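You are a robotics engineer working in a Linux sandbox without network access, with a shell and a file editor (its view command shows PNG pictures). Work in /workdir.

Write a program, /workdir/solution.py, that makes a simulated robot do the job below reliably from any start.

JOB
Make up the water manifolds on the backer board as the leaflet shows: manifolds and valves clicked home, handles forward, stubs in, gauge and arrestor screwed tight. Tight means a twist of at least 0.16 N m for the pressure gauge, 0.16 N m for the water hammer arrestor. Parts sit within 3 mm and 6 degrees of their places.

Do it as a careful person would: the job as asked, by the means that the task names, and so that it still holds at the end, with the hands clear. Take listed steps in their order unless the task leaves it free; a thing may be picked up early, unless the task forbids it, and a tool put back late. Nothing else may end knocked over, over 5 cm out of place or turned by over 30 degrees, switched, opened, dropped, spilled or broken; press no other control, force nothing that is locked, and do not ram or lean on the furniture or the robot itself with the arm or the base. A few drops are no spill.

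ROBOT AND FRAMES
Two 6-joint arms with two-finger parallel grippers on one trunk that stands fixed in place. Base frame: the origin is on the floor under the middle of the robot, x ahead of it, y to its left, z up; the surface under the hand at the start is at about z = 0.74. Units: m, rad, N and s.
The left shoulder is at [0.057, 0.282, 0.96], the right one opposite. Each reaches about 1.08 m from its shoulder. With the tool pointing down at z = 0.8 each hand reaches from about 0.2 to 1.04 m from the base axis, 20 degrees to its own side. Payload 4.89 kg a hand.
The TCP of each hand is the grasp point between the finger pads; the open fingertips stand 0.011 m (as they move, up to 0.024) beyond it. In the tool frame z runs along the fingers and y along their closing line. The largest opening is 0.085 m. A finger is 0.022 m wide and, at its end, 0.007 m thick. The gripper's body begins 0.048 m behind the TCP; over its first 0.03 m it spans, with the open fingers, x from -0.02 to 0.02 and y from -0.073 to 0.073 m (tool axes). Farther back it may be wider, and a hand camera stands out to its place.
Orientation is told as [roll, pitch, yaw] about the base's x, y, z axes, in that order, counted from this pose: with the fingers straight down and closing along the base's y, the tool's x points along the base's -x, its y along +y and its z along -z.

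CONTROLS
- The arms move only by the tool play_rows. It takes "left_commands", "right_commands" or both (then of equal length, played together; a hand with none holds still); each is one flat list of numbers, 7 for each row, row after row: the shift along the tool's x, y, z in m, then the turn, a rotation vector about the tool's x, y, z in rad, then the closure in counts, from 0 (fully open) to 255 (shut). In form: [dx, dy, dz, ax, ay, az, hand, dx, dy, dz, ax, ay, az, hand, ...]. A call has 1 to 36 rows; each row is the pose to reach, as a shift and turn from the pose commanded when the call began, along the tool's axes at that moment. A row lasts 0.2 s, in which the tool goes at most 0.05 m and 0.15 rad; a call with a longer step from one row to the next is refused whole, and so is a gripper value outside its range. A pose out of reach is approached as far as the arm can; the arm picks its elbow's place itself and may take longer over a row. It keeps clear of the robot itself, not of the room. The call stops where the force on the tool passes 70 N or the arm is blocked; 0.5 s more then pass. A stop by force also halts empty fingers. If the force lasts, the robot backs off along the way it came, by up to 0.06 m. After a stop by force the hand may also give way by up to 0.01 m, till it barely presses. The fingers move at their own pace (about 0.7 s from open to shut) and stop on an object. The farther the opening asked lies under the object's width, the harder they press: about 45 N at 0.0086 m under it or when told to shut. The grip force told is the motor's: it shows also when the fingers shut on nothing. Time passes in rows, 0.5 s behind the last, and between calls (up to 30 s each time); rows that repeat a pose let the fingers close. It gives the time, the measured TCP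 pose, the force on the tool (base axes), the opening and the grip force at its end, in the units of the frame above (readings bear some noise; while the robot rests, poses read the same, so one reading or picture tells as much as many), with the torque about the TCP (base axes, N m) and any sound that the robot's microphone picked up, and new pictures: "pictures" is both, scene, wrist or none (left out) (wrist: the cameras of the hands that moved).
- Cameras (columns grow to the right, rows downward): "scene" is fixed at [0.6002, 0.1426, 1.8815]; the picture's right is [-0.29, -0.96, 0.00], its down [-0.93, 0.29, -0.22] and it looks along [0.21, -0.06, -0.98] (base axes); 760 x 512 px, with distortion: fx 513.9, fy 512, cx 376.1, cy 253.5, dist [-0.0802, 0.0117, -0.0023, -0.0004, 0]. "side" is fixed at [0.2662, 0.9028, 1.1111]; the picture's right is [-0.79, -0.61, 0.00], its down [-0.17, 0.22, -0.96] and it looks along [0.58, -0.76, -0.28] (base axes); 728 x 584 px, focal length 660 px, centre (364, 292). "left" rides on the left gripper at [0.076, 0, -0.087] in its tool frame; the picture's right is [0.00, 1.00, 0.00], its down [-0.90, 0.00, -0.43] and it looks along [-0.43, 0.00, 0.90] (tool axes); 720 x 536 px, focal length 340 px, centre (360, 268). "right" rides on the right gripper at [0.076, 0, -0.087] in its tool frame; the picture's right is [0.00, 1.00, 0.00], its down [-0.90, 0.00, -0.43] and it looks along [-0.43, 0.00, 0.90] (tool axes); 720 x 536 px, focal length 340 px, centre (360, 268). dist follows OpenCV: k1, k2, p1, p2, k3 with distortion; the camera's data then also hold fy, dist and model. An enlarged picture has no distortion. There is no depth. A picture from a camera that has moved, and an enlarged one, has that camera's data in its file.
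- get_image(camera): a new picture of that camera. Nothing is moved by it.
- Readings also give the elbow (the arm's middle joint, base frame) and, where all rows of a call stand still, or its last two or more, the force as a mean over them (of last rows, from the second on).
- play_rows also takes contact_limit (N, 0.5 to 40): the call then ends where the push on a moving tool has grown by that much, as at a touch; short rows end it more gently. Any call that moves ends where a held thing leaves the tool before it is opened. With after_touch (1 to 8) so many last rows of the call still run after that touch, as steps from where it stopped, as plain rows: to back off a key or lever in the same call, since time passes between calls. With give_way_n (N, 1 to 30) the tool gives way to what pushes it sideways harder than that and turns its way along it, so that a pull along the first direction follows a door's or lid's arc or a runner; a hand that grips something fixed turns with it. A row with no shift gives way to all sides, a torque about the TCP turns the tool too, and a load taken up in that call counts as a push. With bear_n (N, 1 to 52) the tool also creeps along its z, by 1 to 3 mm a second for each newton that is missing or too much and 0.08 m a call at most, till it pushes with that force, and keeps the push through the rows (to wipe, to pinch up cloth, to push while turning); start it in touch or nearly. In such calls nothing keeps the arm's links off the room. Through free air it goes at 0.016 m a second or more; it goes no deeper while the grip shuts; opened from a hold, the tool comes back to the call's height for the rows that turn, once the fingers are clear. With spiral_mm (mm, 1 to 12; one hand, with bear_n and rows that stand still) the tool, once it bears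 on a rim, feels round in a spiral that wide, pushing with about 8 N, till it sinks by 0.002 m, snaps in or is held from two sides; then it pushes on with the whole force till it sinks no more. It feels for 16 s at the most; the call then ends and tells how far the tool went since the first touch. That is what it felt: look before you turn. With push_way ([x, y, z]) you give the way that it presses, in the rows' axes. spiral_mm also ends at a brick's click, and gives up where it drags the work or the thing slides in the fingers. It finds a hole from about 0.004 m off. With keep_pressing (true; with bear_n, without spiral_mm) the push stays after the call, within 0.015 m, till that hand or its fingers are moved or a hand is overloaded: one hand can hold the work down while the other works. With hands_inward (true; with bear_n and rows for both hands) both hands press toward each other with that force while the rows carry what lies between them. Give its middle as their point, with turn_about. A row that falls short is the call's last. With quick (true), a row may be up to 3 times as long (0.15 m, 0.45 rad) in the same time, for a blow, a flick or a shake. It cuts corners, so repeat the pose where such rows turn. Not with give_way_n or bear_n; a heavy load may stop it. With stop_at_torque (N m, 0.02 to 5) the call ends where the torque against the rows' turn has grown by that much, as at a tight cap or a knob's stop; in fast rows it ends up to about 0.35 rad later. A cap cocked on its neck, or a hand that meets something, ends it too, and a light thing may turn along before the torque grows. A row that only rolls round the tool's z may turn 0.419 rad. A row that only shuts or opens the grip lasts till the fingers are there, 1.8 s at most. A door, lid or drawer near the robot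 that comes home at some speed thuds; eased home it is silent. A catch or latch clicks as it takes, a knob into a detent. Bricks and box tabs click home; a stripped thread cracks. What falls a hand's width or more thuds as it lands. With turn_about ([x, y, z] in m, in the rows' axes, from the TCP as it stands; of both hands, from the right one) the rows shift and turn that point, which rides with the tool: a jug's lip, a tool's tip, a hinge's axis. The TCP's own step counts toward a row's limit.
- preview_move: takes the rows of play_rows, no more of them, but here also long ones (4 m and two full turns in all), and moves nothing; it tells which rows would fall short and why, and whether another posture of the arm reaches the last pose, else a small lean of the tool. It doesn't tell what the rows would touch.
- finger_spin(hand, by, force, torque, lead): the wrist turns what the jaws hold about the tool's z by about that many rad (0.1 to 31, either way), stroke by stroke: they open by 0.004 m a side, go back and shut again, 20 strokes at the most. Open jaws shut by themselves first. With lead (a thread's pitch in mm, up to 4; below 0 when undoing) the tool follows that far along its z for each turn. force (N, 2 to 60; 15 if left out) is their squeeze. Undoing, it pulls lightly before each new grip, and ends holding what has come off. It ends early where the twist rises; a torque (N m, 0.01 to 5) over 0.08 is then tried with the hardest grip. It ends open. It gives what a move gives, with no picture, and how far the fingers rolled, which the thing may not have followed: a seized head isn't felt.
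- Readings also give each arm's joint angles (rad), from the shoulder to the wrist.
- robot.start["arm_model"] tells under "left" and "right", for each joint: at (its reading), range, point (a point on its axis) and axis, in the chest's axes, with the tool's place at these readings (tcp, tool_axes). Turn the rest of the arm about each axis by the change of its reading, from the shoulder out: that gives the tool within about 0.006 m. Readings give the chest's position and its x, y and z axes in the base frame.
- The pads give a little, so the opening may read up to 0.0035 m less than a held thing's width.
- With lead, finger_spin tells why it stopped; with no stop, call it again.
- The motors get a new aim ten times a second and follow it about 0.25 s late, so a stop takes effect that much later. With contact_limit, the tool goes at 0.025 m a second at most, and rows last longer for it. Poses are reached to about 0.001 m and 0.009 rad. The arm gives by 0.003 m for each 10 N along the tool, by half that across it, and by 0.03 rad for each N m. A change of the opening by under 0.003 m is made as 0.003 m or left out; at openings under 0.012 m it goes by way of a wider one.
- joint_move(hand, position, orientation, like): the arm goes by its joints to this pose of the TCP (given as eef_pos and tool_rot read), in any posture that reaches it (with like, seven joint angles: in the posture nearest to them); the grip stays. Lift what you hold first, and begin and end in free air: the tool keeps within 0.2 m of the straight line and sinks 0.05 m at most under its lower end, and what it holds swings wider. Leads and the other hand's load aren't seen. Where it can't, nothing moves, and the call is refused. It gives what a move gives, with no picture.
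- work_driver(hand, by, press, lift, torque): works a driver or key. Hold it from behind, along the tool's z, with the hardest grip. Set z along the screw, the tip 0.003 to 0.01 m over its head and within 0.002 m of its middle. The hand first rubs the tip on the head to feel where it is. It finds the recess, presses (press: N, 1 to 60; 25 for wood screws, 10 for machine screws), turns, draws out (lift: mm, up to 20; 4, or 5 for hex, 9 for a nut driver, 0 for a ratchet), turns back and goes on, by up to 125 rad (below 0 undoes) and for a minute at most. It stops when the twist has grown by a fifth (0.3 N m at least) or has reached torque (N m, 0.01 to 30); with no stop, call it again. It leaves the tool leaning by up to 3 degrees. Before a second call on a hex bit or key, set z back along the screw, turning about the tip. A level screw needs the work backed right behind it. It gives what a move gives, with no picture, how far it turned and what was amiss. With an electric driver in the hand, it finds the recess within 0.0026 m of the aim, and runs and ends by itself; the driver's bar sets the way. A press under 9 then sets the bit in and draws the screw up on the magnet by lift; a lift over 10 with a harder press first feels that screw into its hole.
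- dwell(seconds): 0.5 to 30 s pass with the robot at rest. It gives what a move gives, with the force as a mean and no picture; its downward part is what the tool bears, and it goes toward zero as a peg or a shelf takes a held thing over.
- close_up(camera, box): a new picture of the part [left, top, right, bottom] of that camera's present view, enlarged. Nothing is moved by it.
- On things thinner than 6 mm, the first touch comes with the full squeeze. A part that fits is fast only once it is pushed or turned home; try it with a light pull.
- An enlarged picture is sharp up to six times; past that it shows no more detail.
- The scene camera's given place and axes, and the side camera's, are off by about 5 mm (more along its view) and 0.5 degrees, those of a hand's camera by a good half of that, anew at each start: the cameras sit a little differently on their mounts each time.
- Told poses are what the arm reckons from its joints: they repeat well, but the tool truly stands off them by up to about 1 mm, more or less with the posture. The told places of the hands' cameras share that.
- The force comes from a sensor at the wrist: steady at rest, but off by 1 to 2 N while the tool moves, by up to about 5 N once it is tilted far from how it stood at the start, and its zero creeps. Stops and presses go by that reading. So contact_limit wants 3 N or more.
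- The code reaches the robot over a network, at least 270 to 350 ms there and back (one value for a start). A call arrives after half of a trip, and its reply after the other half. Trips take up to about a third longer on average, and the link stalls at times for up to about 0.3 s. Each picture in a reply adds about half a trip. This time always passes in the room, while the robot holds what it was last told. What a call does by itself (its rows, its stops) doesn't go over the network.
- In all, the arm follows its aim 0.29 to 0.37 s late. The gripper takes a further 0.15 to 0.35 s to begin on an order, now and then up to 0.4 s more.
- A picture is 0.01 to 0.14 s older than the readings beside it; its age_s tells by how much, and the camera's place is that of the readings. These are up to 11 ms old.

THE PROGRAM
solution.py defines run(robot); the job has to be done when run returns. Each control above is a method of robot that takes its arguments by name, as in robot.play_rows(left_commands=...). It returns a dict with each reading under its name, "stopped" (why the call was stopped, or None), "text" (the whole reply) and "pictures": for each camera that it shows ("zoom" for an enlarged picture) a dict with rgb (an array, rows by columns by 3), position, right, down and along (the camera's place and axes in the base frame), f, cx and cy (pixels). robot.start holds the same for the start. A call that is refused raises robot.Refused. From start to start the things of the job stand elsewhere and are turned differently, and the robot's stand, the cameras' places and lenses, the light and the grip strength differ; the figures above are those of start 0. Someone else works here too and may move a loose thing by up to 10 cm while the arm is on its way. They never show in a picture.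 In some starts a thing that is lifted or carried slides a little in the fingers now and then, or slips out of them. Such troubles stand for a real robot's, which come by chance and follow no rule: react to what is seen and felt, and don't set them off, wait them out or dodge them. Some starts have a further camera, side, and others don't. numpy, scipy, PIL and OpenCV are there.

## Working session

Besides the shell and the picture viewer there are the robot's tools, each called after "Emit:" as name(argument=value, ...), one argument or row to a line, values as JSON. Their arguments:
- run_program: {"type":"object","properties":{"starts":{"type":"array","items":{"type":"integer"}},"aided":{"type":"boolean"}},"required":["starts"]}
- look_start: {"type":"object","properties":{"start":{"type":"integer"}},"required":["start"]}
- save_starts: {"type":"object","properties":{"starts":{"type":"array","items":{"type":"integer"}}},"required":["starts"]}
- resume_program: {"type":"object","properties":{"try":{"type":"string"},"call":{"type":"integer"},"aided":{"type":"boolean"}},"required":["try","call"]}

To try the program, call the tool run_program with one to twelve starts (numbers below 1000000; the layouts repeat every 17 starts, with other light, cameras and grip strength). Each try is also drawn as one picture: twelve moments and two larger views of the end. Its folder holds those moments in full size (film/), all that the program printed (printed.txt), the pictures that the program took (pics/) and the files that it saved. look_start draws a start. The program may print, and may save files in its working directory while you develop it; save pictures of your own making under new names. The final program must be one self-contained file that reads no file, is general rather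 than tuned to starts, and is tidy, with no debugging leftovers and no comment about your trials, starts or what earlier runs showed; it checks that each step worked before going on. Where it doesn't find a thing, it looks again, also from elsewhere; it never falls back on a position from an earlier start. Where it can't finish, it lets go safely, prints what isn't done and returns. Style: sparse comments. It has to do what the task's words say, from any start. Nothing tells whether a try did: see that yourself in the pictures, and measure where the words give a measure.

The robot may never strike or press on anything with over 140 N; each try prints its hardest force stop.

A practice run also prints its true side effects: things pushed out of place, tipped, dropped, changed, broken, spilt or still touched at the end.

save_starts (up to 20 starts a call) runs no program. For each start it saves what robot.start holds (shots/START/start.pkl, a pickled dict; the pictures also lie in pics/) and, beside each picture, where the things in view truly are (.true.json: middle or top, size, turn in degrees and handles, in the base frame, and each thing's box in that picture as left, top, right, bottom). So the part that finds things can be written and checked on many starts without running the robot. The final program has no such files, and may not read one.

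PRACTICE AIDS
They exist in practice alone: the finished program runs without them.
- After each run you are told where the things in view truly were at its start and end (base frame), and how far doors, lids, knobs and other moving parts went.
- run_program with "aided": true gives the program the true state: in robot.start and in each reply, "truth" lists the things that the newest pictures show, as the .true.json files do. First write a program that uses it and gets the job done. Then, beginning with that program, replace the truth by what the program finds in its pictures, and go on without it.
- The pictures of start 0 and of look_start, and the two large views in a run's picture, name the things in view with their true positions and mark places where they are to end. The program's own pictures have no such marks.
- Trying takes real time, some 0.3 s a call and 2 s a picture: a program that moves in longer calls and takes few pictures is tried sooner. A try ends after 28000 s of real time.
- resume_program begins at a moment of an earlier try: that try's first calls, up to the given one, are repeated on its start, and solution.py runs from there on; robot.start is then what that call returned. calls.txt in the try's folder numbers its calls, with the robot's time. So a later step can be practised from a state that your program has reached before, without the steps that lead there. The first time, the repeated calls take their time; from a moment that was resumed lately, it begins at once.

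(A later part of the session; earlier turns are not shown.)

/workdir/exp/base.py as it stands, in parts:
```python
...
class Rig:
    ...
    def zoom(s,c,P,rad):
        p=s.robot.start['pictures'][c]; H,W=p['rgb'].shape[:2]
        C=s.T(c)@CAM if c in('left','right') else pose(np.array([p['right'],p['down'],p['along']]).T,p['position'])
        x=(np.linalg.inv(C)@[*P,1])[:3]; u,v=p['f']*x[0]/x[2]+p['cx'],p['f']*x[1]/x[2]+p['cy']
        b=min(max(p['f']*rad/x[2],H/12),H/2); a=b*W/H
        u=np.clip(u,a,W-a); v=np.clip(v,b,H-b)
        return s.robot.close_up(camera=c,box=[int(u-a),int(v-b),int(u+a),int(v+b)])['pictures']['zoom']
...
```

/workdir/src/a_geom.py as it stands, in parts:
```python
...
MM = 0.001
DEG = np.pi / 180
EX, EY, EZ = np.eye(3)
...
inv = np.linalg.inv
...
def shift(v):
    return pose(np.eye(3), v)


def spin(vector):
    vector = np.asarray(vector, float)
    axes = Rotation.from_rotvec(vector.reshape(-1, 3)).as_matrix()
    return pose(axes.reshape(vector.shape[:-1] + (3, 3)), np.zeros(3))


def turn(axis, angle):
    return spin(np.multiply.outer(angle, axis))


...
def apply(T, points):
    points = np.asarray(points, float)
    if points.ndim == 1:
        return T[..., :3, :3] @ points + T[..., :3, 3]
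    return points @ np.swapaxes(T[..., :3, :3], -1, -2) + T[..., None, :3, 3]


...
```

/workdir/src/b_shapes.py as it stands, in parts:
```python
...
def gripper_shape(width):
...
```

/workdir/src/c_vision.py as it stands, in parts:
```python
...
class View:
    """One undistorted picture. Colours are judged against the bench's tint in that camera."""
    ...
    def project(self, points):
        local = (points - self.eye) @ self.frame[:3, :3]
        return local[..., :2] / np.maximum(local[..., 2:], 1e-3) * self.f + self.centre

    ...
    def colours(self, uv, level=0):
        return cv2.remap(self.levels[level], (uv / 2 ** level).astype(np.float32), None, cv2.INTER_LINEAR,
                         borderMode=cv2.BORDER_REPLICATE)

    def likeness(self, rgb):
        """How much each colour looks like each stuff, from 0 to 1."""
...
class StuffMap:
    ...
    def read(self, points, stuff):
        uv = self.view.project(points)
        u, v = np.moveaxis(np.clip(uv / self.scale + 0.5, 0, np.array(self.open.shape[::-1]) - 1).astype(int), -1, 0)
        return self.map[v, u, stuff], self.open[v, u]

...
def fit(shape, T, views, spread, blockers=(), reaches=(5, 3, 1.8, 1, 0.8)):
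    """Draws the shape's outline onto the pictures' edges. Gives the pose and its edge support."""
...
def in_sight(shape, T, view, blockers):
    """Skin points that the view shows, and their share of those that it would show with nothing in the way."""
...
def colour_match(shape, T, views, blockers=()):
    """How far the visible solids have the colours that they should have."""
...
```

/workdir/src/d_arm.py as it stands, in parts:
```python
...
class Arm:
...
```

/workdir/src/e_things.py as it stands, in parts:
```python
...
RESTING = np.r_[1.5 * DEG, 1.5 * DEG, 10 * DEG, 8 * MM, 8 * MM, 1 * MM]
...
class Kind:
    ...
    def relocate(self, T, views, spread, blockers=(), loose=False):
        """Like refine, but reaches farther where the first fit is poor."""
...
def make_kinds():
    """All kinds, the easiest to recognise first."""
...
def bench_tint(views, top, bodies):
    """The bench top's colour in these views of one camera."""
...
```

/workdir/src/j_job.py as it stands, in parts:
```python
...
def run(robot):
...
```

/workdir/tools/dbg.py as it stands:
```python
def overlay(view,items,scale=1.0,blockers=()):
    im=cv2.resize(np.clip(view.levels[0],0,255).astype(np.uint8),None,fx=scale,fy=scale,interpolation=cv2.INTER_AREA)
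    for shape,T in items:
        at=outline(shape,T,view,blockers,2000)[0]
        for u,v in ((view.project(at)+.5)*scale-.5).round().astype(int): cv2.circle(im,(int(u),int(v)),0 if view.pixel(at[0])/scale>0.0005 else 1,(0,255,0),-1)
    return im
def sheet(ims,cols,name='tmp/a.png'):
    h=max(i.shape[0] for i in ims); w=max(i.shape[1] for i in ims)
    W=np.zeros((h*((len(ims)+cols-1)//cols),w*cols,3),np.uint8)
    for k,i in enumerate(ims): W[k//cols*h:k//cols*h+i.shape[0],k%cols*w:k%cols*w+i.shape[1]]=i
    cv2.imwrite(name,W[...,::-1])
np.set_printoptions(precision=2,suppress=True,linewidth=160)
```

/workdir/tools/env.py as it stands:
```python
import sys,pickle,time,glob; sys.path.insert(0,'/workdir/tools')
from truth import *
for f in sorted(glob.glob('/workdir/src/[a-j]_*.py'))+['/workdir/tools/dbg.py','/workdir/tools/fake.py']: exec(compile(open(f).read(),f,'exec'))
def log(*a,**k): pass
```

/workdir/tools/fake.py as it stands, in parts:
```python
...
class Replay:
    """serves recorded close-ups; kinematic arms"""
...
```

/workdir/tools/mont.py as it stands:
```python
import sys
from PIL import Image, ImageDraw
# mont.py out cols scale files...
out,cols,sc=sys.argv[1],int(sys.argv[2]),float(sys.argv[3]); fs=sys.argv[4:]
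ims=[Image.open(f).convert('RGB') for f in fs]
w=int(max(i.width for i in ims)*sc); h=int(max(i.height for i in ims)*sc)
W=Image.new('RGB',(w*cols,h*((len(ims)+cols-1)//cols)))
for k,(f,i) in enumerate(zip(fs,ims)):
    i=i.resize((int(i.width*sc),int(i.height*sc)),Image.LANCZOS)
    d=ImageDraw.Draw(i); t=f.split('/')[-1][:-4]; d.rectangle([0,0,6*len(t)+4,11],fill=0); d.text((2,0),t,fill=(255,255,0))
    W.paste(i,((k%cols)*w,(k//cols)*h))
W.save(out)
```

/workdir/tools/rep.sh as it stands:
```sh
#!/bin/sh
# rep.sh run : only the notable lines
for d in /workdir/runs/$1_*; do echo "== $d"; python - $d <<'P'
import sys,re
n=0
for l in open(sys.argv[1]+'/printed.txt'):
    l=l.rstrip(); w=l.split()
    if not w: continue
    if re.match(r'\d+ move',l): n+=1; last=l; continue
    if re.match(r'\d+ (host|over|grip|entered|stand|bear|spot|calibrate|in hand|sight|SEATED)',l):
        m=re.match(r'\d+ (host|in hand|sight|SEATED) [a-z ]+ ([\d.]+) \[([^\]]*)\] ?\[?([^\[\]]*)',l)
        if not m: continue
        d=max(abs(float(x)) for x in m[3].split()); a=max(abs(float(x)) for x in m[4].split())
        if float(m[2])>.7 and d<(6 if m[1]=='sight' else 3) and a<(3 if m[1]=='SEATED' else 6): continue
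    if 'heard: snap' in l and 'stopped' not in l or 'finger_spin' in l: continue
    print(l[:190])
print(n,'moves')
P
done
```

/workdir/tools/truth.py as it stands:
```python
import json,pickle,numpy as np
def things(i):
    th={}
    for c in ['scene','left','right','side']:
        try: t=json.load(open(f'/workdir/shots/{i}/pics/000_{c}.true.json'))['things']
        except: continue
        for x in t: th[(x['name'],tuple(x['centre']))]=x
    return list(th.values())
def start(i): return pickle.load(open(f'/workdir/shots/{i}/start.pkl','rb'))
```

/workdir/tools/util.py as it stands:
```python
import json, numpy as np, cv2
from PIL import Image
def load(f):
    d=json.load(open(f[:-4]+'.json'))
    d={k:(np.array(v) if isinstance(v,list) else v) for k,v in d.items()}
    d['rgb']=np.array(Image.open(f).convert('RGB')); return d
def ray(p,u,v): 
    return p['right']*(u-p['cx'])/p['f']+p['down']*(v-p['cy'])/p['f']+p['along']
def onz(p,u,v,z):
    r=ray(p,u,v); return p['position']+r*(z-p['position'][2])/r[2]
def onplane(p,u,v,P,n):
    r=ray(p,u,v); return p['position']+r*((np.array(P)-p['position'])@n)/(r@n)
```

Emit:
run_program(
  starts=[34,37,38,43],
)

```text
start 34: the program ran to its end; ended at 1450 s after 555 calls; force stops 0; side effects: none; picture: runs/021_start34/film.png
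truly, at the start (base frame, m): backer board middle [0.825, 0.027, 0.76], turned 88.0 degrees; pipe stub middle [0.847, -0.237, 0.797], turned 173.0 degrees; pipe stub middle [0.894, -0.298, 0.797], turned 173.0 degrees; pipe stub middle [0.834, -0.347, 0.797], turned 173.0 degrees; pipe stub middle [0.901, -0.244, 0.797], turned 173.0 degrees; pipe stub middle [0.841, -0.292, 0.797], turned 173.0 degrees; pipe stub middle [0.888, -0.353, 0.797], turned 173.0 degrees; cold manifold middle [0.996, 0.008, 0.768], turned -79.0 degrees; cold shutoff valve middle [0.973, 0.379, 0.755], turned 68.0 degrees; cold shutoff valve middle [0.81, 0.3, 0.755], turned -135.0 degrees; cold shutoff valve middle [0.769, 0.545, 0.755], turned -28.0 degrees; cold shutoff valve middle [0.827, 0.443, 0.755], turned -70.0 degrees; pressure gauge middle [0.895, 0.549, 0.761], turned 74.0 degrees; hot manifold middle [0.669, -0.196, 0.753], turned -88.0 degrees; hot shutoff valve middle [1.014, 0.296, 0.755], turned -103.0 degrees; hot shutoff valve middle [0.714, 0.397, 0.755], turned 62.0 degrees
truly, at the end (base frame, m): backer board middle [0.825, 0.026, 0.76], turned 88.0 degrees; pipe stub middle [0.771, -0.087, 0.889], turned -178.0 degrees; pipe stub middle [0.772, -0.032, 0.889], turned -179.0 degrees; pipe stub middle [0.774, 0.023, 0.889], turned -157.0 degrees; pipe stub middle [0.777, 0.077, 0.889], turned -154.0 degrees; pipe stub middle [0.871, -0.091, 0.889], turned -175.0 degrees; pipe stub middle [0.872, -0.036, 0.889], turned -171.0 degrees; cold manifold middle [0.774, 0.017, 0.794], turned 88.0 degrees; cold shutoff valve middle [0.782, 0.023, 0.833], turned 88.0 degrees; cold shutoff valve middle [0.78, -0.033, 0.833], turned 87.0 degrees; cold shutoff valve middle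 [0.778, -0.087, 0.833], turned 87.0 degrees; cold shutoff valve middle [0.784, 0.078, 0.833], turned 88.0 degrees; pressure gauge middle [0.779, 0.153, 0.822], turned 2.0 degrees; hot manifold middle [0.872, -0.042, 0.794], turned 88.0 degrees; hot shutoff valve middle [0.88, -0.036, 0.833], turned 88.0 degrees; hot shutoff valve middle [0.878, -0.091, 0.833], turned 87.0 degrees
and hot stub 0.9992 [ 0.32 -0.04 -0.45] [ 0.03 -0.33 -0.01] [127]
1426 host hot valve 0.9623 [-0.37 -0.12 -0.16] [0.03 0.05 0.07] [128]
1428 over [ 0.71 -0.17 28.65] 
1437 entered [ 0.01  0.12 -0.65] [-1.23 -0.21 12.09] 
1445 SEATED hot stub 0.9994 [ 0.85  0.11 -1.15] [ 0.2 -0.9  0. ] [129]
Done.
                                                                                                                                                                                                                                                                                                                                                                                                                                                                                                                                                                                                                                                                                                                                                                                                                                                                                                                                                                                                                                                                                                                                                                                                                                                                                                                                                                                                                                                                                                                                                                                                                                                                                                                                                                                      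                                                                                                                                                                                                                                                                                                                                                                                                                                                                                                  .

start 37: the program ran to its end; ended at 1745 s after 737 calls; force stops 0; side effects: none; picture: runs/021_start37/film.png
truly, at the start (base frame, m): backer board middle [0.762, -0.016, 0.76], turned -94.0 degrees; pipe stub middle [0.818, -0.295, 0.797], turned -173.0 degrees; pipe stub middle [0.878, -0.344, 0.797], turned -173.0 degrees; pipe stub middle [0.83, -0.404, 0.797], turned -173.0 degrees; pipe stub middle [0.871, -0.289, 0.797], turned -173.0 degrees; pipe stub middle [0.824, -0.35, 0.797], turned -173.0 degrees; pipe stub middle [0.884, -0.398, 0.797], turned -173.0 degrees; cold manifold middle [0.954, -0.035, 0.768], turned -74.0 degrees; cold shutoff valve middle [0.646, 0.417, 0.755], turned -151.0 degrees; cold shutoff valve middle [0.78, 0.282, 0.755], turned -61.0 degrees; cold shutoff valve middle [0.62, 0.305, 0.755], turned -63.0 degrees; cold shutoff valve middle [0.915, 0.34, 0.755], turned 138.0 degrees; pressure gauge middle [0.754, 0.389, 0.761], turned -91.0 degrees; hot manifold middle [1.001, -0.382, 0.753], turned 69.0 degrees; hot shutoff valve middle [0.815, 0.502, 0.755], turned 158.0 degrees; hot shutoff valve middle [0.938, 0.21, 0.755], turned -27.0 degrees
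truly, at the end (base frame, m): backer board middle [0.762, -0.015, 0.76], turned -94.0 degrees; pipe stub middle [0.821, 0.095, 0.889], turned -147.0 degrees; pipe stub middle [0.808, -0.07, 0.889], turned -164.0 degrees; pipe stub middle [0.812, -0.015, 0.889], turned -136.0 degrees; pipe stub middle [0.817, 0.04, 0.889], turned -147.0 degrees; pipe stub middle [0.717, 0.048, 0.889], turned -139.0 degrees; pipe stub middle [0.721, 0.103, 0.889], turned -143.0 degrees; cold manifold middle [0.813, -0.008, 0.794], turned -95.0 degrees; cold shutoff valve middle [0.801, -0.069, 0.833], turned -95.0 degrees; cold shutoff valve middle [0.809, 0.041, 0.833], turned -95.0 degrees; cold shutoff valve middle [0.814, 0.096, 0.833], turned -95.0 degrees; cold shutoff valve middle [0.805, -0.014, 0.833], turned -95.0 degrees; pressure gauge middle [0.802, -0.144, 0.822], turned -176.0 degrees; hot manifold middle [0.717, 0.054, 0.794], turned -94.0 degrees; hot shutoff valve middle [0.714, 0.104, 0.833], turned -95.0 degrees; hot shutoff valve middle [0.71, 0.049, 0.833], turned -94.0 degrees
n hand hot stub 0.994 [ 0.02 -0.02 -0.  ] [-0.03 -0.01  0.  ] [154]
1722 host hot valve 0.9002 [ 0.81 -0.4   0.08] [-0.01  0.01 -0.13] [155]
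1724 over [ 0.5   0.28 27.48] 
1733 entered [0.7  0.48 0.08] [-1.3  -0.77 12.87] 
1740 SEATED hot stub 1 [ 1.39  0.41 -0.35] [ 0.2  -0.47  0.  ] [156]
Done.
                                                                                                                                                                                                                                                                                                                                                                                                                                                                                                                                                                                                                                                                                                                                                                                                                                                                                                                                                                                                                                                                                                                                                                                                                                                                                                                                                                                                                                                                                                                                                                                                                                                                                                                                                                                                                                                                                                                                                                                                                                                                                                                                                                                                                                                                                        .

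start 38: the program ran to its end; ended at 1497 s after 582 calls; force stops 0; side effects: none; picture: runs/021_start38/film.png
truly, at the start (base frame, m): backer board middle [0.745, -0.05, 0.76], turned -90.0 degrees; pipe stub middle [0.654, -0.334, 0.797], turned 172.0 degrees; pipe stub middle [0.7, -0.396, 0.797], turned 172.0 degrees; pipe stub middle [0.639, -0.443, 0.797], turned 172.0 degrees; pipe stub middle [0.708, -0.342, 0.797], turned 172.0 degrees; pipe stub middle [0.646, -0.388, 0.797], turned 172.0 degrees; pipe stub middle [0.692, -0.45, 0.797], turned 172.0 degrees; cold manifold middle [0.914, -0.079, 0.768], turned 97.0 degrees; cold shutoff valve middle [0.979, 0.253, 0.755], turned 177.0 degrees; cold shutoff valve middle [0.602, 0.297, 0.755], turned -58.0 degrees; cold shutoff valve middle [0.708, 0.339, 0.755], turned -63.0 degrees; cold shutoff valve middle [0.758, 0.43, 0.755], turned 135.0 degrees; pressure gauge middle [0.712, 0.186, 0.761], turned -60.0 degrees; hot manifold middle [0.884, -0.357, 0.753], turned 155.0 degrees; hot shutoff valve middle [0.618, 0.204, 0.755], turned 140.0 degrees; hot shutoff valve middle [0.904, 0.149, 0.755], turned 169.0 degrees
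truly, at the end (base frame, m): backer board middle [0.745, -0.05, 0.76], turned -90.0 degrees; pipe stub middle [0.795, 0.065, 0.889], turned -157.0 degrees; pipe stub middle [0.795, 0.01, 0.889], turned -165.0 degrees; pipe stub middle [0.795, -0.046, 0.889], turned -157.0 degrees; pipe stub middle [0.795, -0.101, 0.889], turned -163.0 degrees; pipe stub middle [0.696, 0.01, 0.889], turned -147.0 degrees; pipe stub middle [0.695, 0.065, 0.889], turned -139.0 degrees; cold manifold middle [0.795, -0.039, 0.794], turned -90.0 degrees; cold shutoff valve middle [0.788, -0.1, 0.833], turned -90.0 degrees; cold shutoff valve middle [0.788, 0.065, 0.833], turned -91.0 degrees; cold shutoff valve middle [0.788, 0.01, 0.833], turned -90.0 degrees; cold shutoff valve middle [0.788, -0.046, 0.833], turned -90.0 degrees; pressure gauge middle [0.795, -0.175, 0.822], turned -84.0 degrees; hot manifold middle [0.695, 0.016, 0.794], turned -90.0 degrees; hot shutoff valve middle [0.688, 0.065, 0.833], turned -90.0 degrees; hot shutoff valve middle [0.688, 0.01, 0.833], turned -91.0 degrees
t stub 0.9931 [-0.01  0.01 -0.01] [-0.06  0.01 -0.  ] [132]
1474 host hot valve 0.9091 [ 0.86 -0.69  0.09] [-0.05 -0.01  0.02] [133]
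1476 over [ 0.21 -0.81 27.99] 
1485 entered [ 0.51 -0.41 -0.21] [-0.65 -1.35 13.5 ] 
1493 SEATED hot stub 0.9947 [ 0.51  0.07 -0.58] [ 0.21 -0.25  0.  ] [134]
Done.
                                                                                                                                                                                                                                                                                                                                                                                                                                                                                                                                                                                                                                                                                                                                                                                                                                                                                                                                                                                                                                                                                                                                                                                                                                                                                                                                                                                                                                                                                                                                                                                                                                                                                                                                                                                                                                                                                                                                                                                                                                                                                                                                                                                                                                                                                        .

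start 43: the program ran to its end; ended at 1524 s after 609 calls; force stops 0; side effects: none; picture: runs/021_start43/film.png
truly, at the start (base frame, m): backer board middle [0.637, 0.049, 0.76], turned 90.0 degrees; pipe stub middle [0.639, -0.196, 0.797], turned 168.0 degrees; pipe stub middle [0.68, -0.261, 0.797], turned 168.0 degrees; pipe stub middle [0.616, -0.304, 0.797], turned 168.0 degrees; pipe stub middle [0.692, -0.207, 0.797], turned 168.0 degrees; pipe stub middle [0.628, -0.25, 0.797], turned 168.0 degrees; pipe stub middle [0.669, -0.314, 0.797], turned 168.0 degrees; cold manifold middle [0.826, -0.008, 0.768], turned -96.0 degrees; cold shutoff valve middle [0.758, 0.403, 0.755], turned -171.0 degrees; cold shutoff valve middle [0.784, 0.31, 0.755], turned 49.0 degrees; cold shutoff valve middle [0.553, 0.393, 0.755], turned 176.0 degrees; cold shutoff valve middle [0.472, 0.242, 0.755], turned 99.0 degrees; pressure gauge middle [0.689, 0.332, 0.761], turned 12.0 degrees; hot manifold middle [0.822, -0.305, 0.753], turned -65.0 degrees; hot shutoff valve middle [0.607, 0.302, 0.755], turned 29.0 degrees; hot shutoff valve middle [0.659, 0.435, 0.755], turned -141.0 degrees
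truly, at the end (base frame, m): backer board middle [0.636, 0.047, 0.76], turned 90.0 degrees; pipe stub middle [0.587, 0.097, 0.889], turned -166.0 degrees; pipe stub middle [0.586, 0.043, 0.889], turned -157.0 degrees; pipe stub middle [0.586, -0.067, 0.889], turned 180.0 degrees; pipe stub middle [0.586, -0.013, 0.889], turned -174.0 degrees; pipe stub middle [0.686, -0.068, 0.889], turned -176.0 degrees; pipe stub middle [0.686, -0.013, 0.889], turned -161.0 degrees; cold manifold middle [0.586, 0.037, 0.794], turned 90.0 degrees; cold shutoff valve middle [0.594, 0.042, 0.833], turned 87.0 degrees; cold shutoff valve middle [0.593, -0.013, 0.833], turned 88.0 degrees; cold shutoff valve middle [0.593, -0.068, 0.833], turned 89.0 degrees; cold shutoff valve middle [0.594, 0.097, 0.833], turned 87.0 degrees; pressure gauge middle [0.587, 0.173, 0.822], turned 7.0 degrees; hot manifold middle [0.686, -0.019, 0.794], turned 90.0 degrees; hot shutoff valve middle [0.693, -0.013, 0.833], turned 89.0 degrees; hot shutoff valve middle [0.693, -0.068, 0.833], turned 89.0 degrees
t stub 0.9959 [ 0.14 -0.02 -0.19] [ 0.04 -0.07 -0.  ] [137]
1500 host hot valve 0.9552 [ 0.   -1.66 -0.12] [ 0.01  0.06 -0.27] [138]
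1502 over [ 0.47 -0.38 28.41] 
1511 entered [ 0.57  0.02 -0.39] [-1.36 -1.44 13.01] 
1519 SEATED hot stub 0.9893 [ 0.81  0.04 -0.72] [ 0.5  -0.27 -0.  ] [139]
Done.
                                                                                                                                                                                                                                                                                                                                                                                                                                                                                                                                                                                                                                                                                                                                                                                                                                                                                                                                                                                                                                                                                                                                                                                                                                                                                                                                                                                                                                                                                                                                                                                                                                                                                                                                                                                                                                                                                                                                                                                                                                                                                                                                                                                                                                                                                        .
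```

```bash
cd /workdir; sh tools/rep.sh 021
```

```text
== /workdir/runs/021_start34
6 survey [] [] [1]
458 screwed 15.53 18.66 the twist at the wrist rose to the torque asked for
597 screwed 19.53 18.41 the twist at the wrist rose to the torque asked for
   > play_rows ['stopped in row 14 (left hand): the held thing left the tool; the commanded pose is now the measured one']
1073 SETBACK the hot valve slipped out
1077 survey ['hot valve'] [] [84]
Done.
                                                                                                                                                                                              
27 moves
== /workdir/runs/021_start37
7 survey [] [] [1]
   > play_rows ['stopped in row 5 (right hand): the held thing left the tool; the commanded pose is now the measured one']
103 SETBACK the cold manifold slipped out
108 survey ['cold manifold'] [] [3]
   > play_rows ['stopped in row 5 (left hand): the held thing left the tool; the commanded pose is now the measured one']
134 SETBACK the cold manifold slipped out
139 survey ['cold manifold'] [] [5]
337 press [ 0.48  0.68 -9.33] [-0.21 -1.25  6.17]
339 press [ 0.48  0.48 -9.33] [ 0.49 -0.15  9.87]
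341 press [ 0.58  0.58 -9.43] [-0.11 -0.45 15.37]
342 press [ 0.68  0.68 -9.43] [-1.31 -1.15 20.67]
344 press [ 0.68  0.68 -9.53] [-2.51 -1.75 24.37]
346 press [  0.28   0.88 -10.33] [-4.01 -2.35 28.27]
370 sight water hammer arrestor 0.6502 [-1.43 -1.05  0.01] 1.436 [25]
370 SETBACK zero-size array to reduction operation maximum which has no identity
379 survey [] [] [26]
394 sight water hammer arrestor 0.6674 [-1.44 -0.58  0.01] 1.401 [27]
394 SETBACK zero-size array to reduction operation maximum which has no identity
403 survey [] [] [28]
418 sight water hammer arrestor 0.6794 [-1.47 -0.5  -0.01] 1.372 [29]
418 SETBACK zero-size array to reduction operation maximum which has no identity
427 survey [] [] [30]
443 sight water hammer arrestor 0.6766 [-1.23 -0.61 -0.04] 1.374 [31]
443 SETBACK zero-size array to reduction operation maximum which has no identity
452 survey [] [] [32]
468 sight water hammer arrestor 0.6733 [-1.4  -0.87 -0.03] 1.459 [33]
468 SETBACK zero-size array to reduction operation maximum which has no identity
477 survey [] [] [34]
493 sight water hammer arrestor 0.6824 [-1.36 -1.17 -0.04] 1.437 [35]
493 SETBACK zero-size array to reduction operation maximum which has no identity
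501 survey [] [] [36]
518 sight water hammer arrestor 0.668 [-1.44 -0.7  -0.01] 1.466 [37]
518 SETBACK zero-size array to reduction operation maximum which has no identity
528 survey [] [] [38]
545 sight water hammer arrestor 0.6657 [-1.22 -0.72 -0.03] 1.399 [39]
545 SETBACK zero-size array to reduction operation maximum which has no identity
554 survey [] [] [40]
571 sight water hammer arrestor 0.6686 [-1.37 -0.64  0.01] 1.443 [41]
571 SETBACK zero-size array to reduction operation maximum which has no identity
579 survey [] [] [42]
748 screwed 13.41 18.48 the twist at the wrist rose to the torque asked for
919 screwed 19.27 18.71 the twist at the wrist rose to the torque asked for
1027 in hand cold valve 0.8971 [-0.26 -1.48 -0.7 ] [-6.54 -0.42 -3.93] [71]
   > play_rows ['stopped in row 7 (left hand): the held thing left the tool; the commanded pose is now the measured one']
1105 SETBACK the cold valve slipped out
1108 survey ['cold valve'] [] [80]
1123 sight cold valve 0.9496 [-0.31 -1.89 -0.06] 12.15 [81]
1259 host cold manifold 0.8946 [ 0.86 -0.17 -3.45] [-0.54  0.07  0.12] [98]
Done.
                                                                                                                                                                                              
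40 moves
== /workdir/runs/021_start38
6 survey [] [] [1]
150 press [ 0.36 -0.48 -9.43] [-1.16 -0.73  5.38]
151 press [ 0.36 -0.48 -9.43] [-2.06 -1.63  9.08]
153 press [ 0.36 -0.38 -9.53] [-3.36 -2.23 14.78]
155 press [ 0.36 -0.38 -9.63] [-5.36 -2.83 20.48]
157 press [ 0.36 -0.28 -9.63] [-5.86 -3.23 23.98]
158 press [ -0.04  -0.18 -10.63] [-8.26 -4.43 28.18]
270 press [ 1.02 -0.02 -9.43] [-0.61 -0.07  6.75]
272 press [ 1.62  0.18 -9.33] [-1.71 -0.77 10.55]
274 press [ 1.62  0.28 -9.43] [-3.71 -1.57 16.75]
275 press [ 1.62  0.28 -9.53] [-4.71 -2.57 22.35]
277 press [ 1.62  0.28 -9.63] [-5.81 -0.57 25.95]
279 press [  1.32   0.18 -10.63] [-7.11 -3.87 30.05]
488 screwed 13.95 18.66 the twist at the wrist rose to the torque asked for
632 screwed 19.04 18.48 the twist at the wrist rose to the torque asked for
936 sight cold valve 0.8172 [0.7  1.07 1.96] 11.53 [68]
1139 sight hot valve 0.9497 [ 0.51 -3.02  1.19] 14.38 [89]
Done.
                                                                                                                                                                                              
29 moves
== /workdir/runs/021_start43
6 survey [] ['cold stub', 'hot stub', 'hot stub'] [1]
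90 sweep [ 0.65 -0.29] [] [2]
248 sight water hammer arrestor 0.6654 [-2.42  6.32  0.01] 0.524 [18]
248 SETBACK zero-size array to reduction operation maximum which has no identity
256 survey [] [] [19]
268 sight water hammer arrestor 0.6745 [-1.87  6.47  0.03] 0.5576 [20]
268 SETBACK zero-size array to reduction operation maximum which has no identity
275 survey [] [] [21]
288 sight water hammer arrestor 0.6922 [-2.2   6.35 -0.01] 0.4931 [22]
288 SETBACK zero-size array to reduction operation maximum which has no identity
297 survey [] [] [23]
310 sight water hammer arrestor 0.6666 [-2.05  6.33  0.02] 0.5904 [24]
310 SETBACK zero-size array to reduction operation maximum which has no identity
318 survey [] [] [25]
331 sight water hammer arrestor 0.7223 [-4.62  5.76 -8.24] 15.29 [26]
336 sight water hammer arrestor 0.7265 [16.74 13.86 -0.84] 3.451 [27]
   > play_rows ['stopped in row 19 (left hand): the held thing left the tool; the commanded pose is now the measured one']
358 SETBACK the water hammer arrestor slipped out
363 survey ['water hammer arrestor'] [] [29]
380 sight water hammer arrestor 0.9492 [-3.83  6.15 -3.38] 0.8103 [30]
   > play_rows ['stopped in row 5 (left hand): the held thing left the tool; the commanded pose is now the measured one']
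426 SETBACK the water hammer arrestor slipped out
   > play_rows ['stopped in row 3 (left hand): the held thing left the tool; the commanded pose is now the measured one']
434 survey ['water hammer arrestor'] [] [34]
450 sight water hammer arrestor 0.8488 [-2.19  6.95 -0.19] 1.175 [35]
572 screwed 14.82 18.48 the twist at the wrist rose to the torque asked for
706 screwed 18.44 18.69 the twist at the wrist rose to the torque asked for
1001 sight cold valve 0.8924 [ 1.11  4.06 -0.89] 13.63 [76]
1102 in hand hot valve 0.9379 [ 0.25  0.83 -0.6 ] [-8.53  0.56 -2.93] [87]
1140 host hot manifold 0.8517 [ 5.05  4.44 -0.1 ] [-0.38  0.04  1.78] [91]
Done.
                                                                                                                                                                                              
33 moves
```

View /workdir/runs/021_start43/film.png

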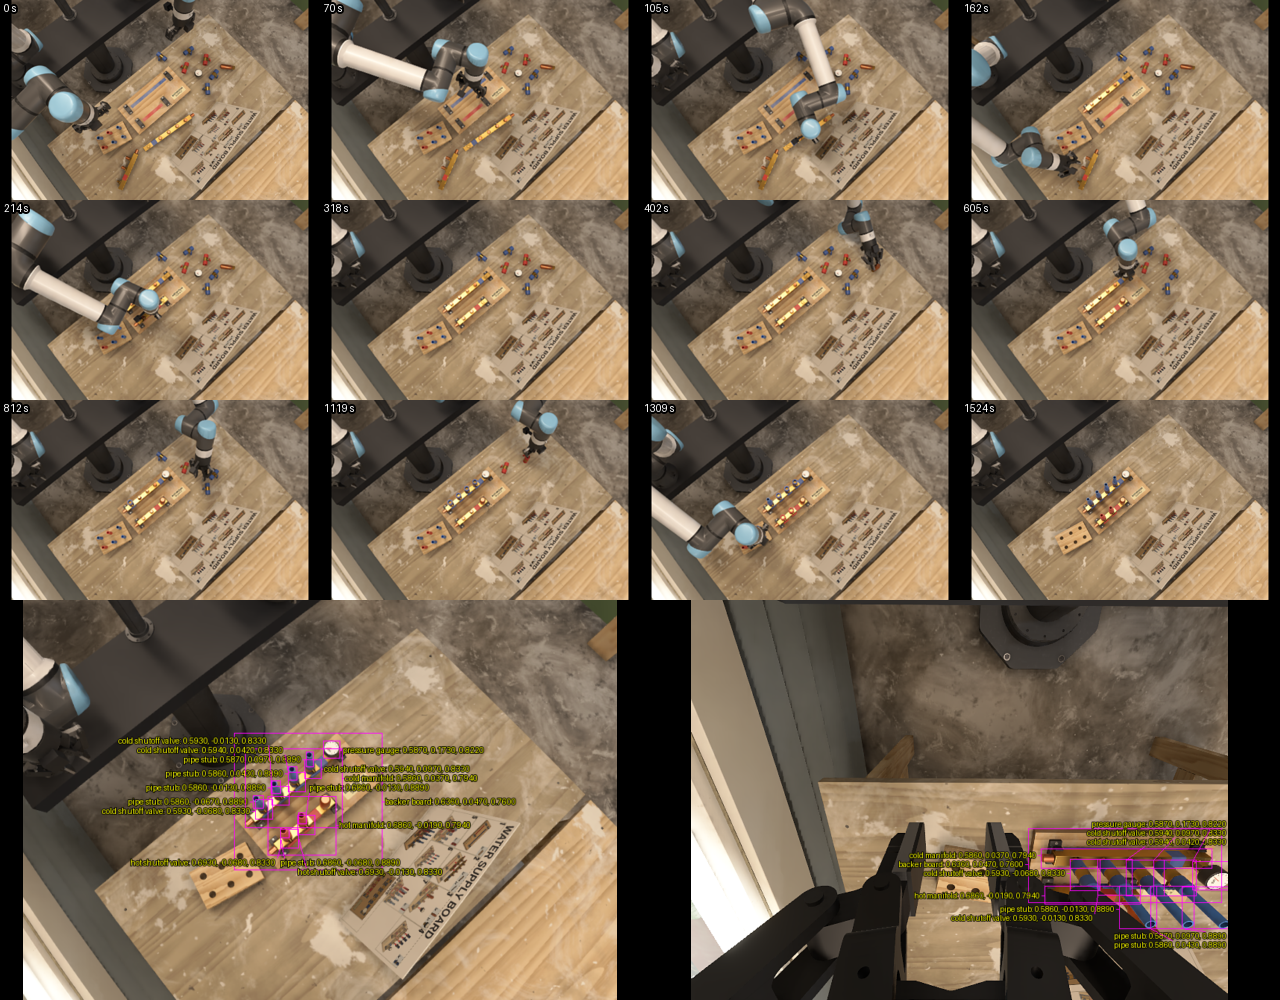

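```bash
cd /workdir; python tools/mont.py tmp/m.png 3 0.75 runs/021_start37/v025.jpg runs/021_start43/v018.jpg runs/021_start43/v026.jpg runs/021_start43/v027.jpg runs/021_start43/v030.jpg runs/021_start43/v035.jpg; cat tmp/t12.py tmp/t14.py tools/fake.py; ls runs/021_start43 | head -20; ls runs/021_start43/pics | wc -l; df -h . | tail -1
```

```text
exec(open('tools/env.py').read())
for s in map(int,sys.argv[1:]):
    b=Fitter(Replay(start(s),tiles(s))); b.get_bearings=lambda:None; b.look_about=lambda h:[]; t=time.time()
    sures={}
    def log(*a,**k):
        if a[0]=='spot':
            for p,su in a[3:]: sures[tuple(p.round(3))]=su
    b.survey(); out=f'{s} {time.time()-t:.0f}s '
    0 and pickle.dump([(t.T) for t in (b.board,b.leaflet,b.block,*b.parts)]+[(b.front,b.right,b.left)],open(f'tmp/lay{s}.pkl','wb'))
    tr=things(s)
    for th in (b.board,b.leaflet,*b.parts):
        if th.T is None: out+=f' MISSING {th.name};'; continue
        if th.kind.sort=='stub' and abs(th.middle[2]-.797)>.003: out+=' BADSTUB'
        if th.kind.sort=='stub': out+=f" {sures[tuple((th.T[:3,3]*1e3).round(3))]:.2f}"
        if th.kind.sort in('screw','manifold'): out+=f" <{sures[tuple((th.T[:3,3]*1e3).round(3))]:.2f}>"
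        if th.kind.sort=='valve':
            x=min((x for x in tr if 'valve' in x['name']),key=lambda x:norm(np.array(x['centre'])-th.middle))
            h=-th.T[:3,1]; d=(np.degrees(np.arctan2(h[1],h[0]))-x['yaw']+180)%360-180 if 'yaw' in x else x
            out+='' if abs(d)>176 else f' BADVALVE {d}'
    print(out,flush=True)
exec(open('tools/env.py').read())
from util import load
# lost-part searches on recorded surveys
def pics(run,n0): return [load(f'keep/{run}/{n:03d}_zoom.png') for n in range(n0,n0+9)]
def show(b,v,key,p):
    k=b.kinds[key]; t=time.time()
    known=[x for x in b.things() if x.kind is not k or norm(x.middle-p)>.05]
    for fallen in (False,True):
        print(key,fallen,[(apply(T,k.shape.middle)*1e3,T[2,2].round(2),s.round(2)) for T,s in b.find_parts(k,3,v,b.bench_area(),fallen,known)],round(time.time()-t))
b=lay(3); b.robot.pics=pics('015_3',379); v=b.scene_view(); v.blockers+=[b.leaflet.body]
for seat,part in ((b.seats[0],b.parts[0]),(b.seats[1],b.parts[1]),(b.seats[3],b.parts[3]),(b.seats[4],b.parts[4])): part.place=seat.place
b.move_board(b.board.T)
for x in b.parts[4:8]:
    if x.place is None and x.middle[1]<.32: x.T=None
show(b,v,('valve',BLUE),np.array([.76,.28,.77]))
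b=lay(5); b.robot.pics=pics('015_5',225); v=b.scene_view(); v.blockers+=[b.leaflet.body]
for seat,part in zip(b.seats[:3],b.parts): part.place=seat.place
b.move_board(b.board.T); b.parts[3].T=None
show(b,v,'gauge',np.array([.685,-.215,.76]))
import pickle
class Replay:
    """serves recorded close-ups; kinematic arms"""
    class Refused(Exception): pass
    def __init__(s,start,pics=()):
        s.start=start; s.pics=list(pics); s.state={k:v for k,v in start.items() if k not in('pictures','arm_model')}; s.t=0
    def close_up(s,camera,box): return {'pictures':{'zoom':s.pics.pop(0)}}
    def play_rows(s,**kw):
        for h in('left','right'):
            if h+'_commands' in kw:
                rows=np.array(kw[h+'_commands']).reshape(-1,7); assert len(rows)<=36
                D=shift(rows[:,:3])@spin(rows[:,3:6]); st=inv(np.concatenate([np.eye(4)[None],D[:-1]]))@D
                assert norm(st[:,:3,3],axis=1).max()<.05 and norm(rotvec(st),axis=1).max()<.15
                T=pose(Rotation.from_euler('xyz',s.state[h+'_tool_rot']).as_matrix(),s.state[h+'_eef_pos'])@DOWN@D[-1]
                s.state[h+'_eef_pos']=T[:3,3]; s.state[h+'_tool_rot']=Rotation.from_matrix((T@DOWN)[:3,:3]).as_euler('xyz')
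                s.state[h+'_width']=.085*(1-rows[-1,6]/255); s.t+=.2*len(rows)+.9
        return dict(s.state)
RUNS={0:'004',12:'004',13:'004',8:'006',3:'006',5:'006'}
def tiles(s):
    run=RUNS.get(s,'016')
    L=pickle.load(open(f'/workdir/runs/{run}_start{s}/log.pkl','rb'))
    return [l[3] for l in L if l[0]=='tile'] if run=='004' else [p[1] for p in L['pics']]
def lay(s,cls=None,pics=True):
    b=(cls or Fitter)(Replay(start(s),tiles(s) if pics else ())); L=pickle.load(open(f'/workdir/tmp/lay{s}.pkl','rb'))
    for t,T in zip((b.board,b.leaflet,b.block,*b.parts),L): t.T=T
    b.front,b.right,b.left=L[-1]; return b
calls.txt
film
film.png
pics
printed.txt
solution.py
v001.jpg
v002.jpg
v003.jpg
v004.jpg
v005.jpg
v006.jpg
v007.jpg
v008.jpg
v009.jpg
v010.jpg
v011.jpg
v012.jpg
v013.jpg
v014.jpg
362
/dev/vda        252G  3.2G   79G   4% /
```

View /workdir/tmp/m.png

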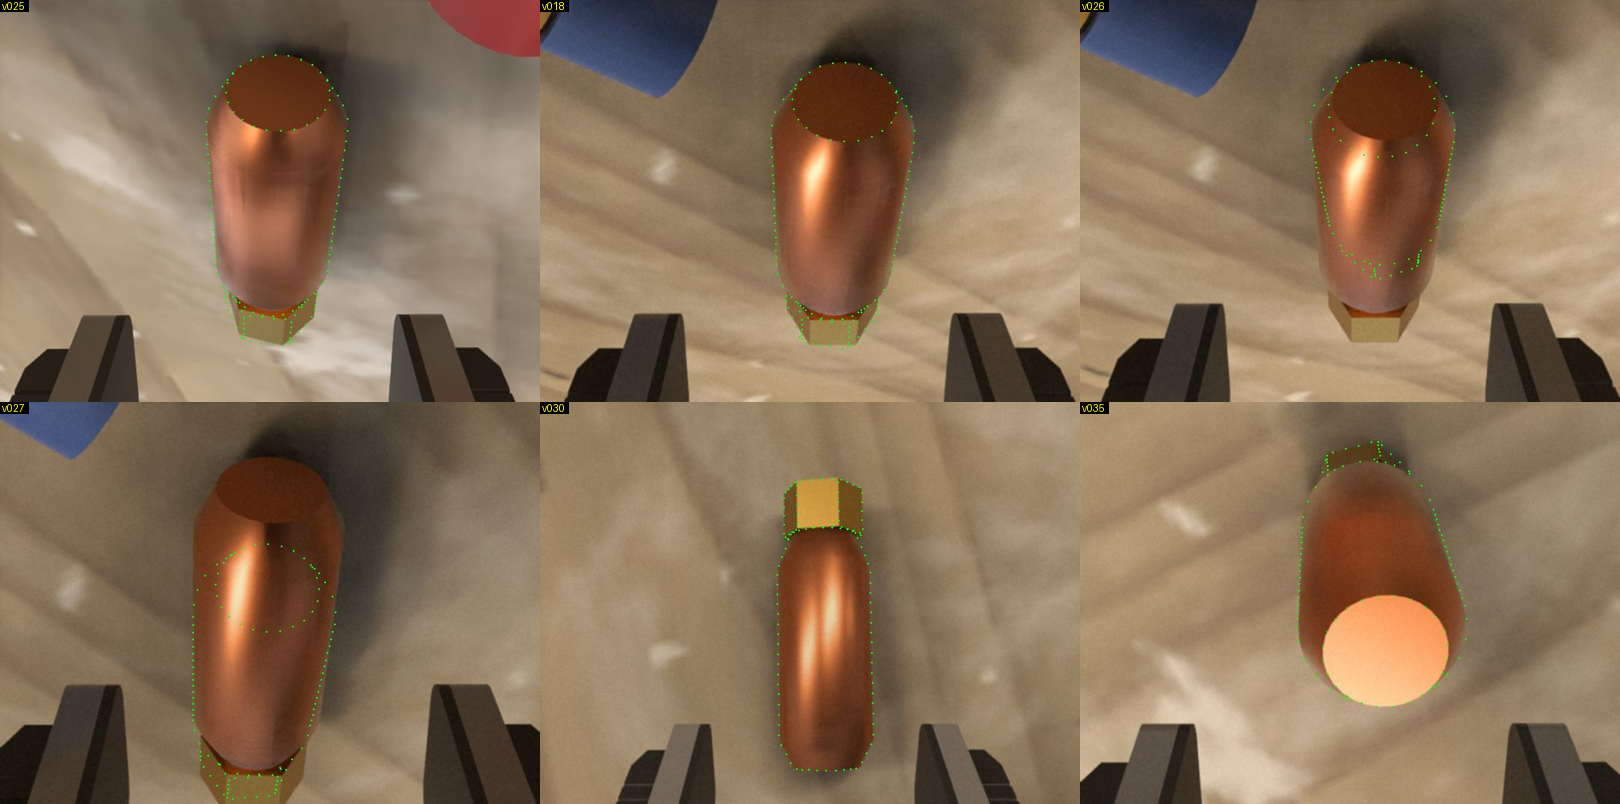

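```bash
cd /workdir; grep -n "calibrate\|move water\|stand\|sight water\|in hand water" runs/021_start43/printed.txt | head -30; grep -n "close_up" runs/021_start43/calls.txt | sed -n 35,50p; head -5 runs/021_start43/calls.txt | cut -c1-200; cat tools/util.py; ls runs/021_start43/pics | sed -n 60,100p | tr '\n' ' '
```

```text
10:56 calibrate left [636.78  48.93 740.08] [-1.32 -2.92 -1.07] [-0.3  -0.1   0.21] [0.84 0.89 0.91 0.85 0.9 ] 
11:83 calibrate right [636.71  47.   739.96] [1.7  2.38 5.04] [-0.07  0.12  0.09] [0.88 0.91 0.91 0.86 0.89] 
31:186 stand -0.5926 [0.7 0.  0.5] 
44:236 move water hammer arrestor left 4.917 29.48 [773.39 490.66 754.25] [811. 514. 740.] 
45:248 sight water hammer arrestor 0.6654 [-2.42  6.32  0.01] 0.524 [18]
48:256 move water hammer arrestor left 4.917 29.48 [773.39 490.66 754.25] [811. 514. 740.] 
49:268 sight water hammer arrestor 0.6745 [-1.87  6.47  0.03] 0.5576 [20]
52:275 move water hammer arrestor left 4.917 29.48 [773.39 490.66 754.25] [811. 514. 740.] 
53:288 sight water hammer arrestor 0.6922 [-2.2   6.35 -0.01] 0.4931 [22]
56:297 move water hammer arrestor left 4.917 29.48 [773.39 490.66 754.25] [811. 514. 740.] 
57:310 sight water hammer arrestor 0.6666 [-2.05  6.33  0.02] 0.5904 [24]
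60:318 move water hammer arrestor left 4.917 29.48 [773.39 490.66 754.25] [811. 514. 740.] 
61:331 sight water hammer arrestor 0.7223 [-4.62  5.76 -8.24] 15.29 [26]
62:331 move water hammer arrestor left 5.045 14.42 [768.77 496.42 746.02] [811. 514. 740.] 
63:336 sight water hammer arrestor 0.7265 [16.74 13.86 -0.84] 3.451 [27]
64:336 move water hammer arrestor left 4.848 29.15 [785.5  510.28 745.18] [811. 514. 740.] 
65:342 sight water hammer arrestor 0.7422 [2.42 1.34 0.1 ] 0.7756 [28]
71:363 move water hammer arrestor left 4.841 31.2 [840.65 570.02 754.81] [811. 514. 740.] 
72:380 sight water hammer arrestor 0.9492 [-3.83  6.15 -3.38] 0.8103 [30]
74:397 in hand water hammer arrestor 0.8864 [-0.51  1.09 -1.45] [-0.05 -0.81  0.1 ] [31]
75:402 stand -0.4095 [ 0.2 -0.1  0.8] 
76:407 sight water hammer arrestor 0.9405 [ 0.06 -0.47 -0.42] 0.1959 [32]
77:407 move water hammer arrestor left 0.008303 0.1959 [811.06 513.53 781.73] final 
78:414 sight water hammer arrestor 0.9341 [-3.49  1.02 -0.25] 0.3206 [33]
85:434 move water hammer arrestor left 0.06175 1.246 [810.55 499.77 782.4 ] final 
86:450 sight water hammer arrestor 0.8488 [-2.19  6.95 -0.19] 1.175 [35]
88:465 in hand water hammer arrestor 0.8683 [-0.36  0.25  0.44] [ 0.67 -0.51  0.  ] [36]
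90:467 in hand water hammer arrestor 0.9003 [-0.21 -0.04  0.18] [-0.03 -0.03 -0.  ] [38]
115:745 stand 0.07985 [0.4 0.  0.9] 
134:838 stand 0.02412 [0.3 0.4 1.3] 
102:102 257.2 s close_up
103:103 257.8 s close_up
104:104 258.3 s close_up
105:105 258.8 s close_up
106:106 259.4 s close_up
107:107 259.9 s close_up
108:108 260.5 s close_up
109:109 261.2 s close_up
111:111 268.2 s close_up
112:112 269.1 s close_up
114:114 275.6 s close_up
115:115 276.1 s close_up
116:116 276.7 s close_up
117:117 277.3 s close_up
118:118 277.8 s close_up
119:119 278.4 s close_up
1 3.0 s play_rows
2 6.1 s play_rows
3 6.5 s close_up
4 7.0 s close_up
5 7.6 s close_up
import json, numpy as np, cv2
from PIL import Image
def load(f):
    d=json.load(open(f[:-4]+'.json'))
    d={k:(np.array(v) if isinstance(v,list) else v) for k,v in d.items()}
    d['rgb']=np.array(Image.open(f).convert('RGB')); return d
def ray(p,u,v): 
    return p['right']*(u-p['cx'])/p['f']+p['down']*(v-p['cy'])/p['f']+p['along']
def onz(p,u,v,z):
    r=ray(p,u,v); return p['position']+r*(z-p['position'][2])/r[2]
def onplane(p,u,v,P,n):
    r=ray(p,u,v); return p['position']+r*((np.array(P)-p['position'])@n)/(r@n)
085_zoom.png 092_zoom.json 092_zoom.png 094_zoom.json 094_zoom.png 103_zoom.json 103_zoom.png 105_zoom.json 105_zoom.png 116_zoom.json 116_zoom.png 120_zoom.json 120_zoom.png 121_zoom.json 121_zoom.png 123_zoom.json 123_zoom.png 124_zoom.json 124_zoom.png 126_zoom.json 126_zoom.png 127_zoom.json 127_zoom.png 128_zoom.json 128_zoom.png 129_zoom.json 129_zoom.png 130_zoom.json 130_zoom.png 131_zoom.json 131_zoom.png 132_zoom.json 132_zoom.png 134_zoom.json 134_zoom.png 135_zoom.json 135_zoom.png 138_zoom.json 138_zoom.png 139_zoom.json 139_zoom.png 
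```

```bash
cd /workdir; cat > tools/rec.py <<'E'
# rebuilds views of a dev run from its overlays
import re,os
from util import load
_small={}
def picfor(run,n):
    sm=lambda f:cv2.resize(cv2.imread(f),(36,27),interpolation=cv2.INTER_AREA).astype(float)
    if run not in _small:
        fs=sorted(glob.glob(f'{run}/pics/*zoom.png')); _small[run]=fs,np.array([sm(f) for f in fs])
    fs,S=_small[run]; return fs[abs(S-sm(f'{run}/v{n:03d}.jpg')).mean((1,2,3)).argmin()]
def mounts(run):
    out={}
    for l in open(run+'/printed.txt'):
        m=re.match(r'\d+ calibrate (\w+) \[.*?\] \[(.*?)\] \[(.*?)\]',l)
        if m: out[m[1]]=shift(np.array(m[2].split(),float)*MM)@spin(np.array(m[3].split(),float)*DEG)
    return out
def viewfor(run,n,arm,tintn,width=42):
    s=int(run.split('start')[1]); a=Arm(Replay(start(0)),arm); M=mounts(run)[arm]
    v=View(load(picfor(run,n)),None,M)
    v.tint=bench_tint([View(load(f),None,M) for f in sorted(glob.glob(f'{run}/pics/*zoom.png'))[tintn:tintn+5]],.74,[])
    v.blockers=[(gripper_shape(width),v.told@inv(a.told_camera))]; return v
E
cat > tmp/v1.py <<'E'
exec(open('tools/env.py').read()); exec(open('tools/rec.py').read())
np.set_printoptions(precision=2,suppress=True,linewidth=200)
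K=make_kinds(); k=K['arrestor']; run='runs/021_start43'
ims=[]
for n in (18,26,27):
    v=viewfor(run,n,'left',9); print(v.tint)
    for rest in k.rests:
      for yaw in range(0,360,30) if rest is k.rests[1] else [0]:
        T=shift([.771,.497,.74])@turn(EZ,yaw*DEG)@rest
        T2,s=k.relocate(T,[v],RESTING)
        if s>.55:
            sup=fit(k.shape,T2,[v],RESTING)[1]; print(n,yaw,round(s,2),round(sup,2),round(colour_match(k.shape,T2,[v]),2),apply(T2,k.shape.middle)*1e3)
            idx=in_sight(k.shape,T2,v,[])[0]; at=apply(T2,k.shape.skin[idx]); rgb=v.colours(v.project(at[None]),0)[0]
            for so in (0,1): m=k.shape.skin_solid[idx]==so; print('   ',so,m.sum(),np.median(rgb[m],0),v.likeness(rgb[m]).mean(0))
E
OMP_NUM_THREADS=1 python tmp/v1.py
```

```text
[163.46 132.62  96.42]
18 30 0.62 0.68 0.55 [772.89 498.96 751.74]
    0 20 [157.94 131.78  78.6 ] [0.72 0.   0.   0.23 0.05 0.   0.   0.  ]
    1 214 [113.58  68.76  44.79] [0.24 0.26 0.   0.   0.6  0.05 0.03 0.  ]
[163.46 132.62  96.42]
26 30 0.63 0.75 0.53 [771.12 496.91 754.03]
    0 27 [159.91 133.95  80.42] [0.75 0.   0.   0.21 0.09 0.   0.04 0.  ]
    1 204 [116.29  69.42  46.1 ] [0.23 0.26 0.   0.   0.62 0.05 0.01 0.  ]
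[163.46 132.62  96.42]
27 30 0.8 0.83 0.78 [772.03 497.96 751.25]
    0 37 [120.34  84.34  47.16] [0.22 0.01 0.   0.64 0.18 0.04 0.   0.  ]
    1 230 [104.88  58.46  34.58] [0.09 0.2  0.   0.   0.82 0.02 0.02 0.  ]
27 60 0.74 0.64 0.81 [769.43 495.57 755.5 ]
    0 36 [116.92  81.99  41.57] [0.15 0.   0.   0.8  0.11 0.02 0.   0.  ]
    1 225 [106.32  59.05  35.57] [0.1  0.22 0.   0.   0.79 0.03 0.02 0.  ]
27 180 0.57 0.48 0.61 [732.32 473.61 752.9 ]
    0 0 [nan nan nan] [nan nan nan nan nan nan nan nan]
    1 211 [86.84 56.16 39.23] [0.07 0.07 0.   0.   0.55 0.37 0.02 0.  ]
27 210 0.58 0.56 0.56 [746.61 474.42 753.  ]
    0 8 [83.21 68.79 51.27] [0.21 0.   0.   0.   0.   0.79 0.   0.  ]
    1 207 [96.75 54.58 34.67] [0.09 0.1  0.   0.   0.71 0.17 0.02 0.  ]
27 240 0.56 0.57 0.59 [745.7  473.41 755.19]
    0 6 [91.94 76.53 58.54] [0.3 0.  0.  0.  0.  0.7 0.  0. ]
    1 206 [97.36 55.12 33.44] [0.1  0.11 0.   0.   0.73 0.15 0.03 0.  ]
numpy/_core/fromnumeric.py:3860: RuntimeWarning: Mean of empty slice.
  return _methods._mean(a, axis=axis, dtype=dtype,
numpy/_core/_methods.py:136: RuntimeWarning: invalid value encountered in divide
  ret = um.true_divide(
/workdir/tmp/v1.py:14: RuntimeWarning: Mean of empty slice.
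  for so in (0,1): m=k.shape.skin_solid[idx]==so; print('   ',so,m.sum(),np.median(rgb[m],0),v.likeness(rgb[m]).mean(0))
```

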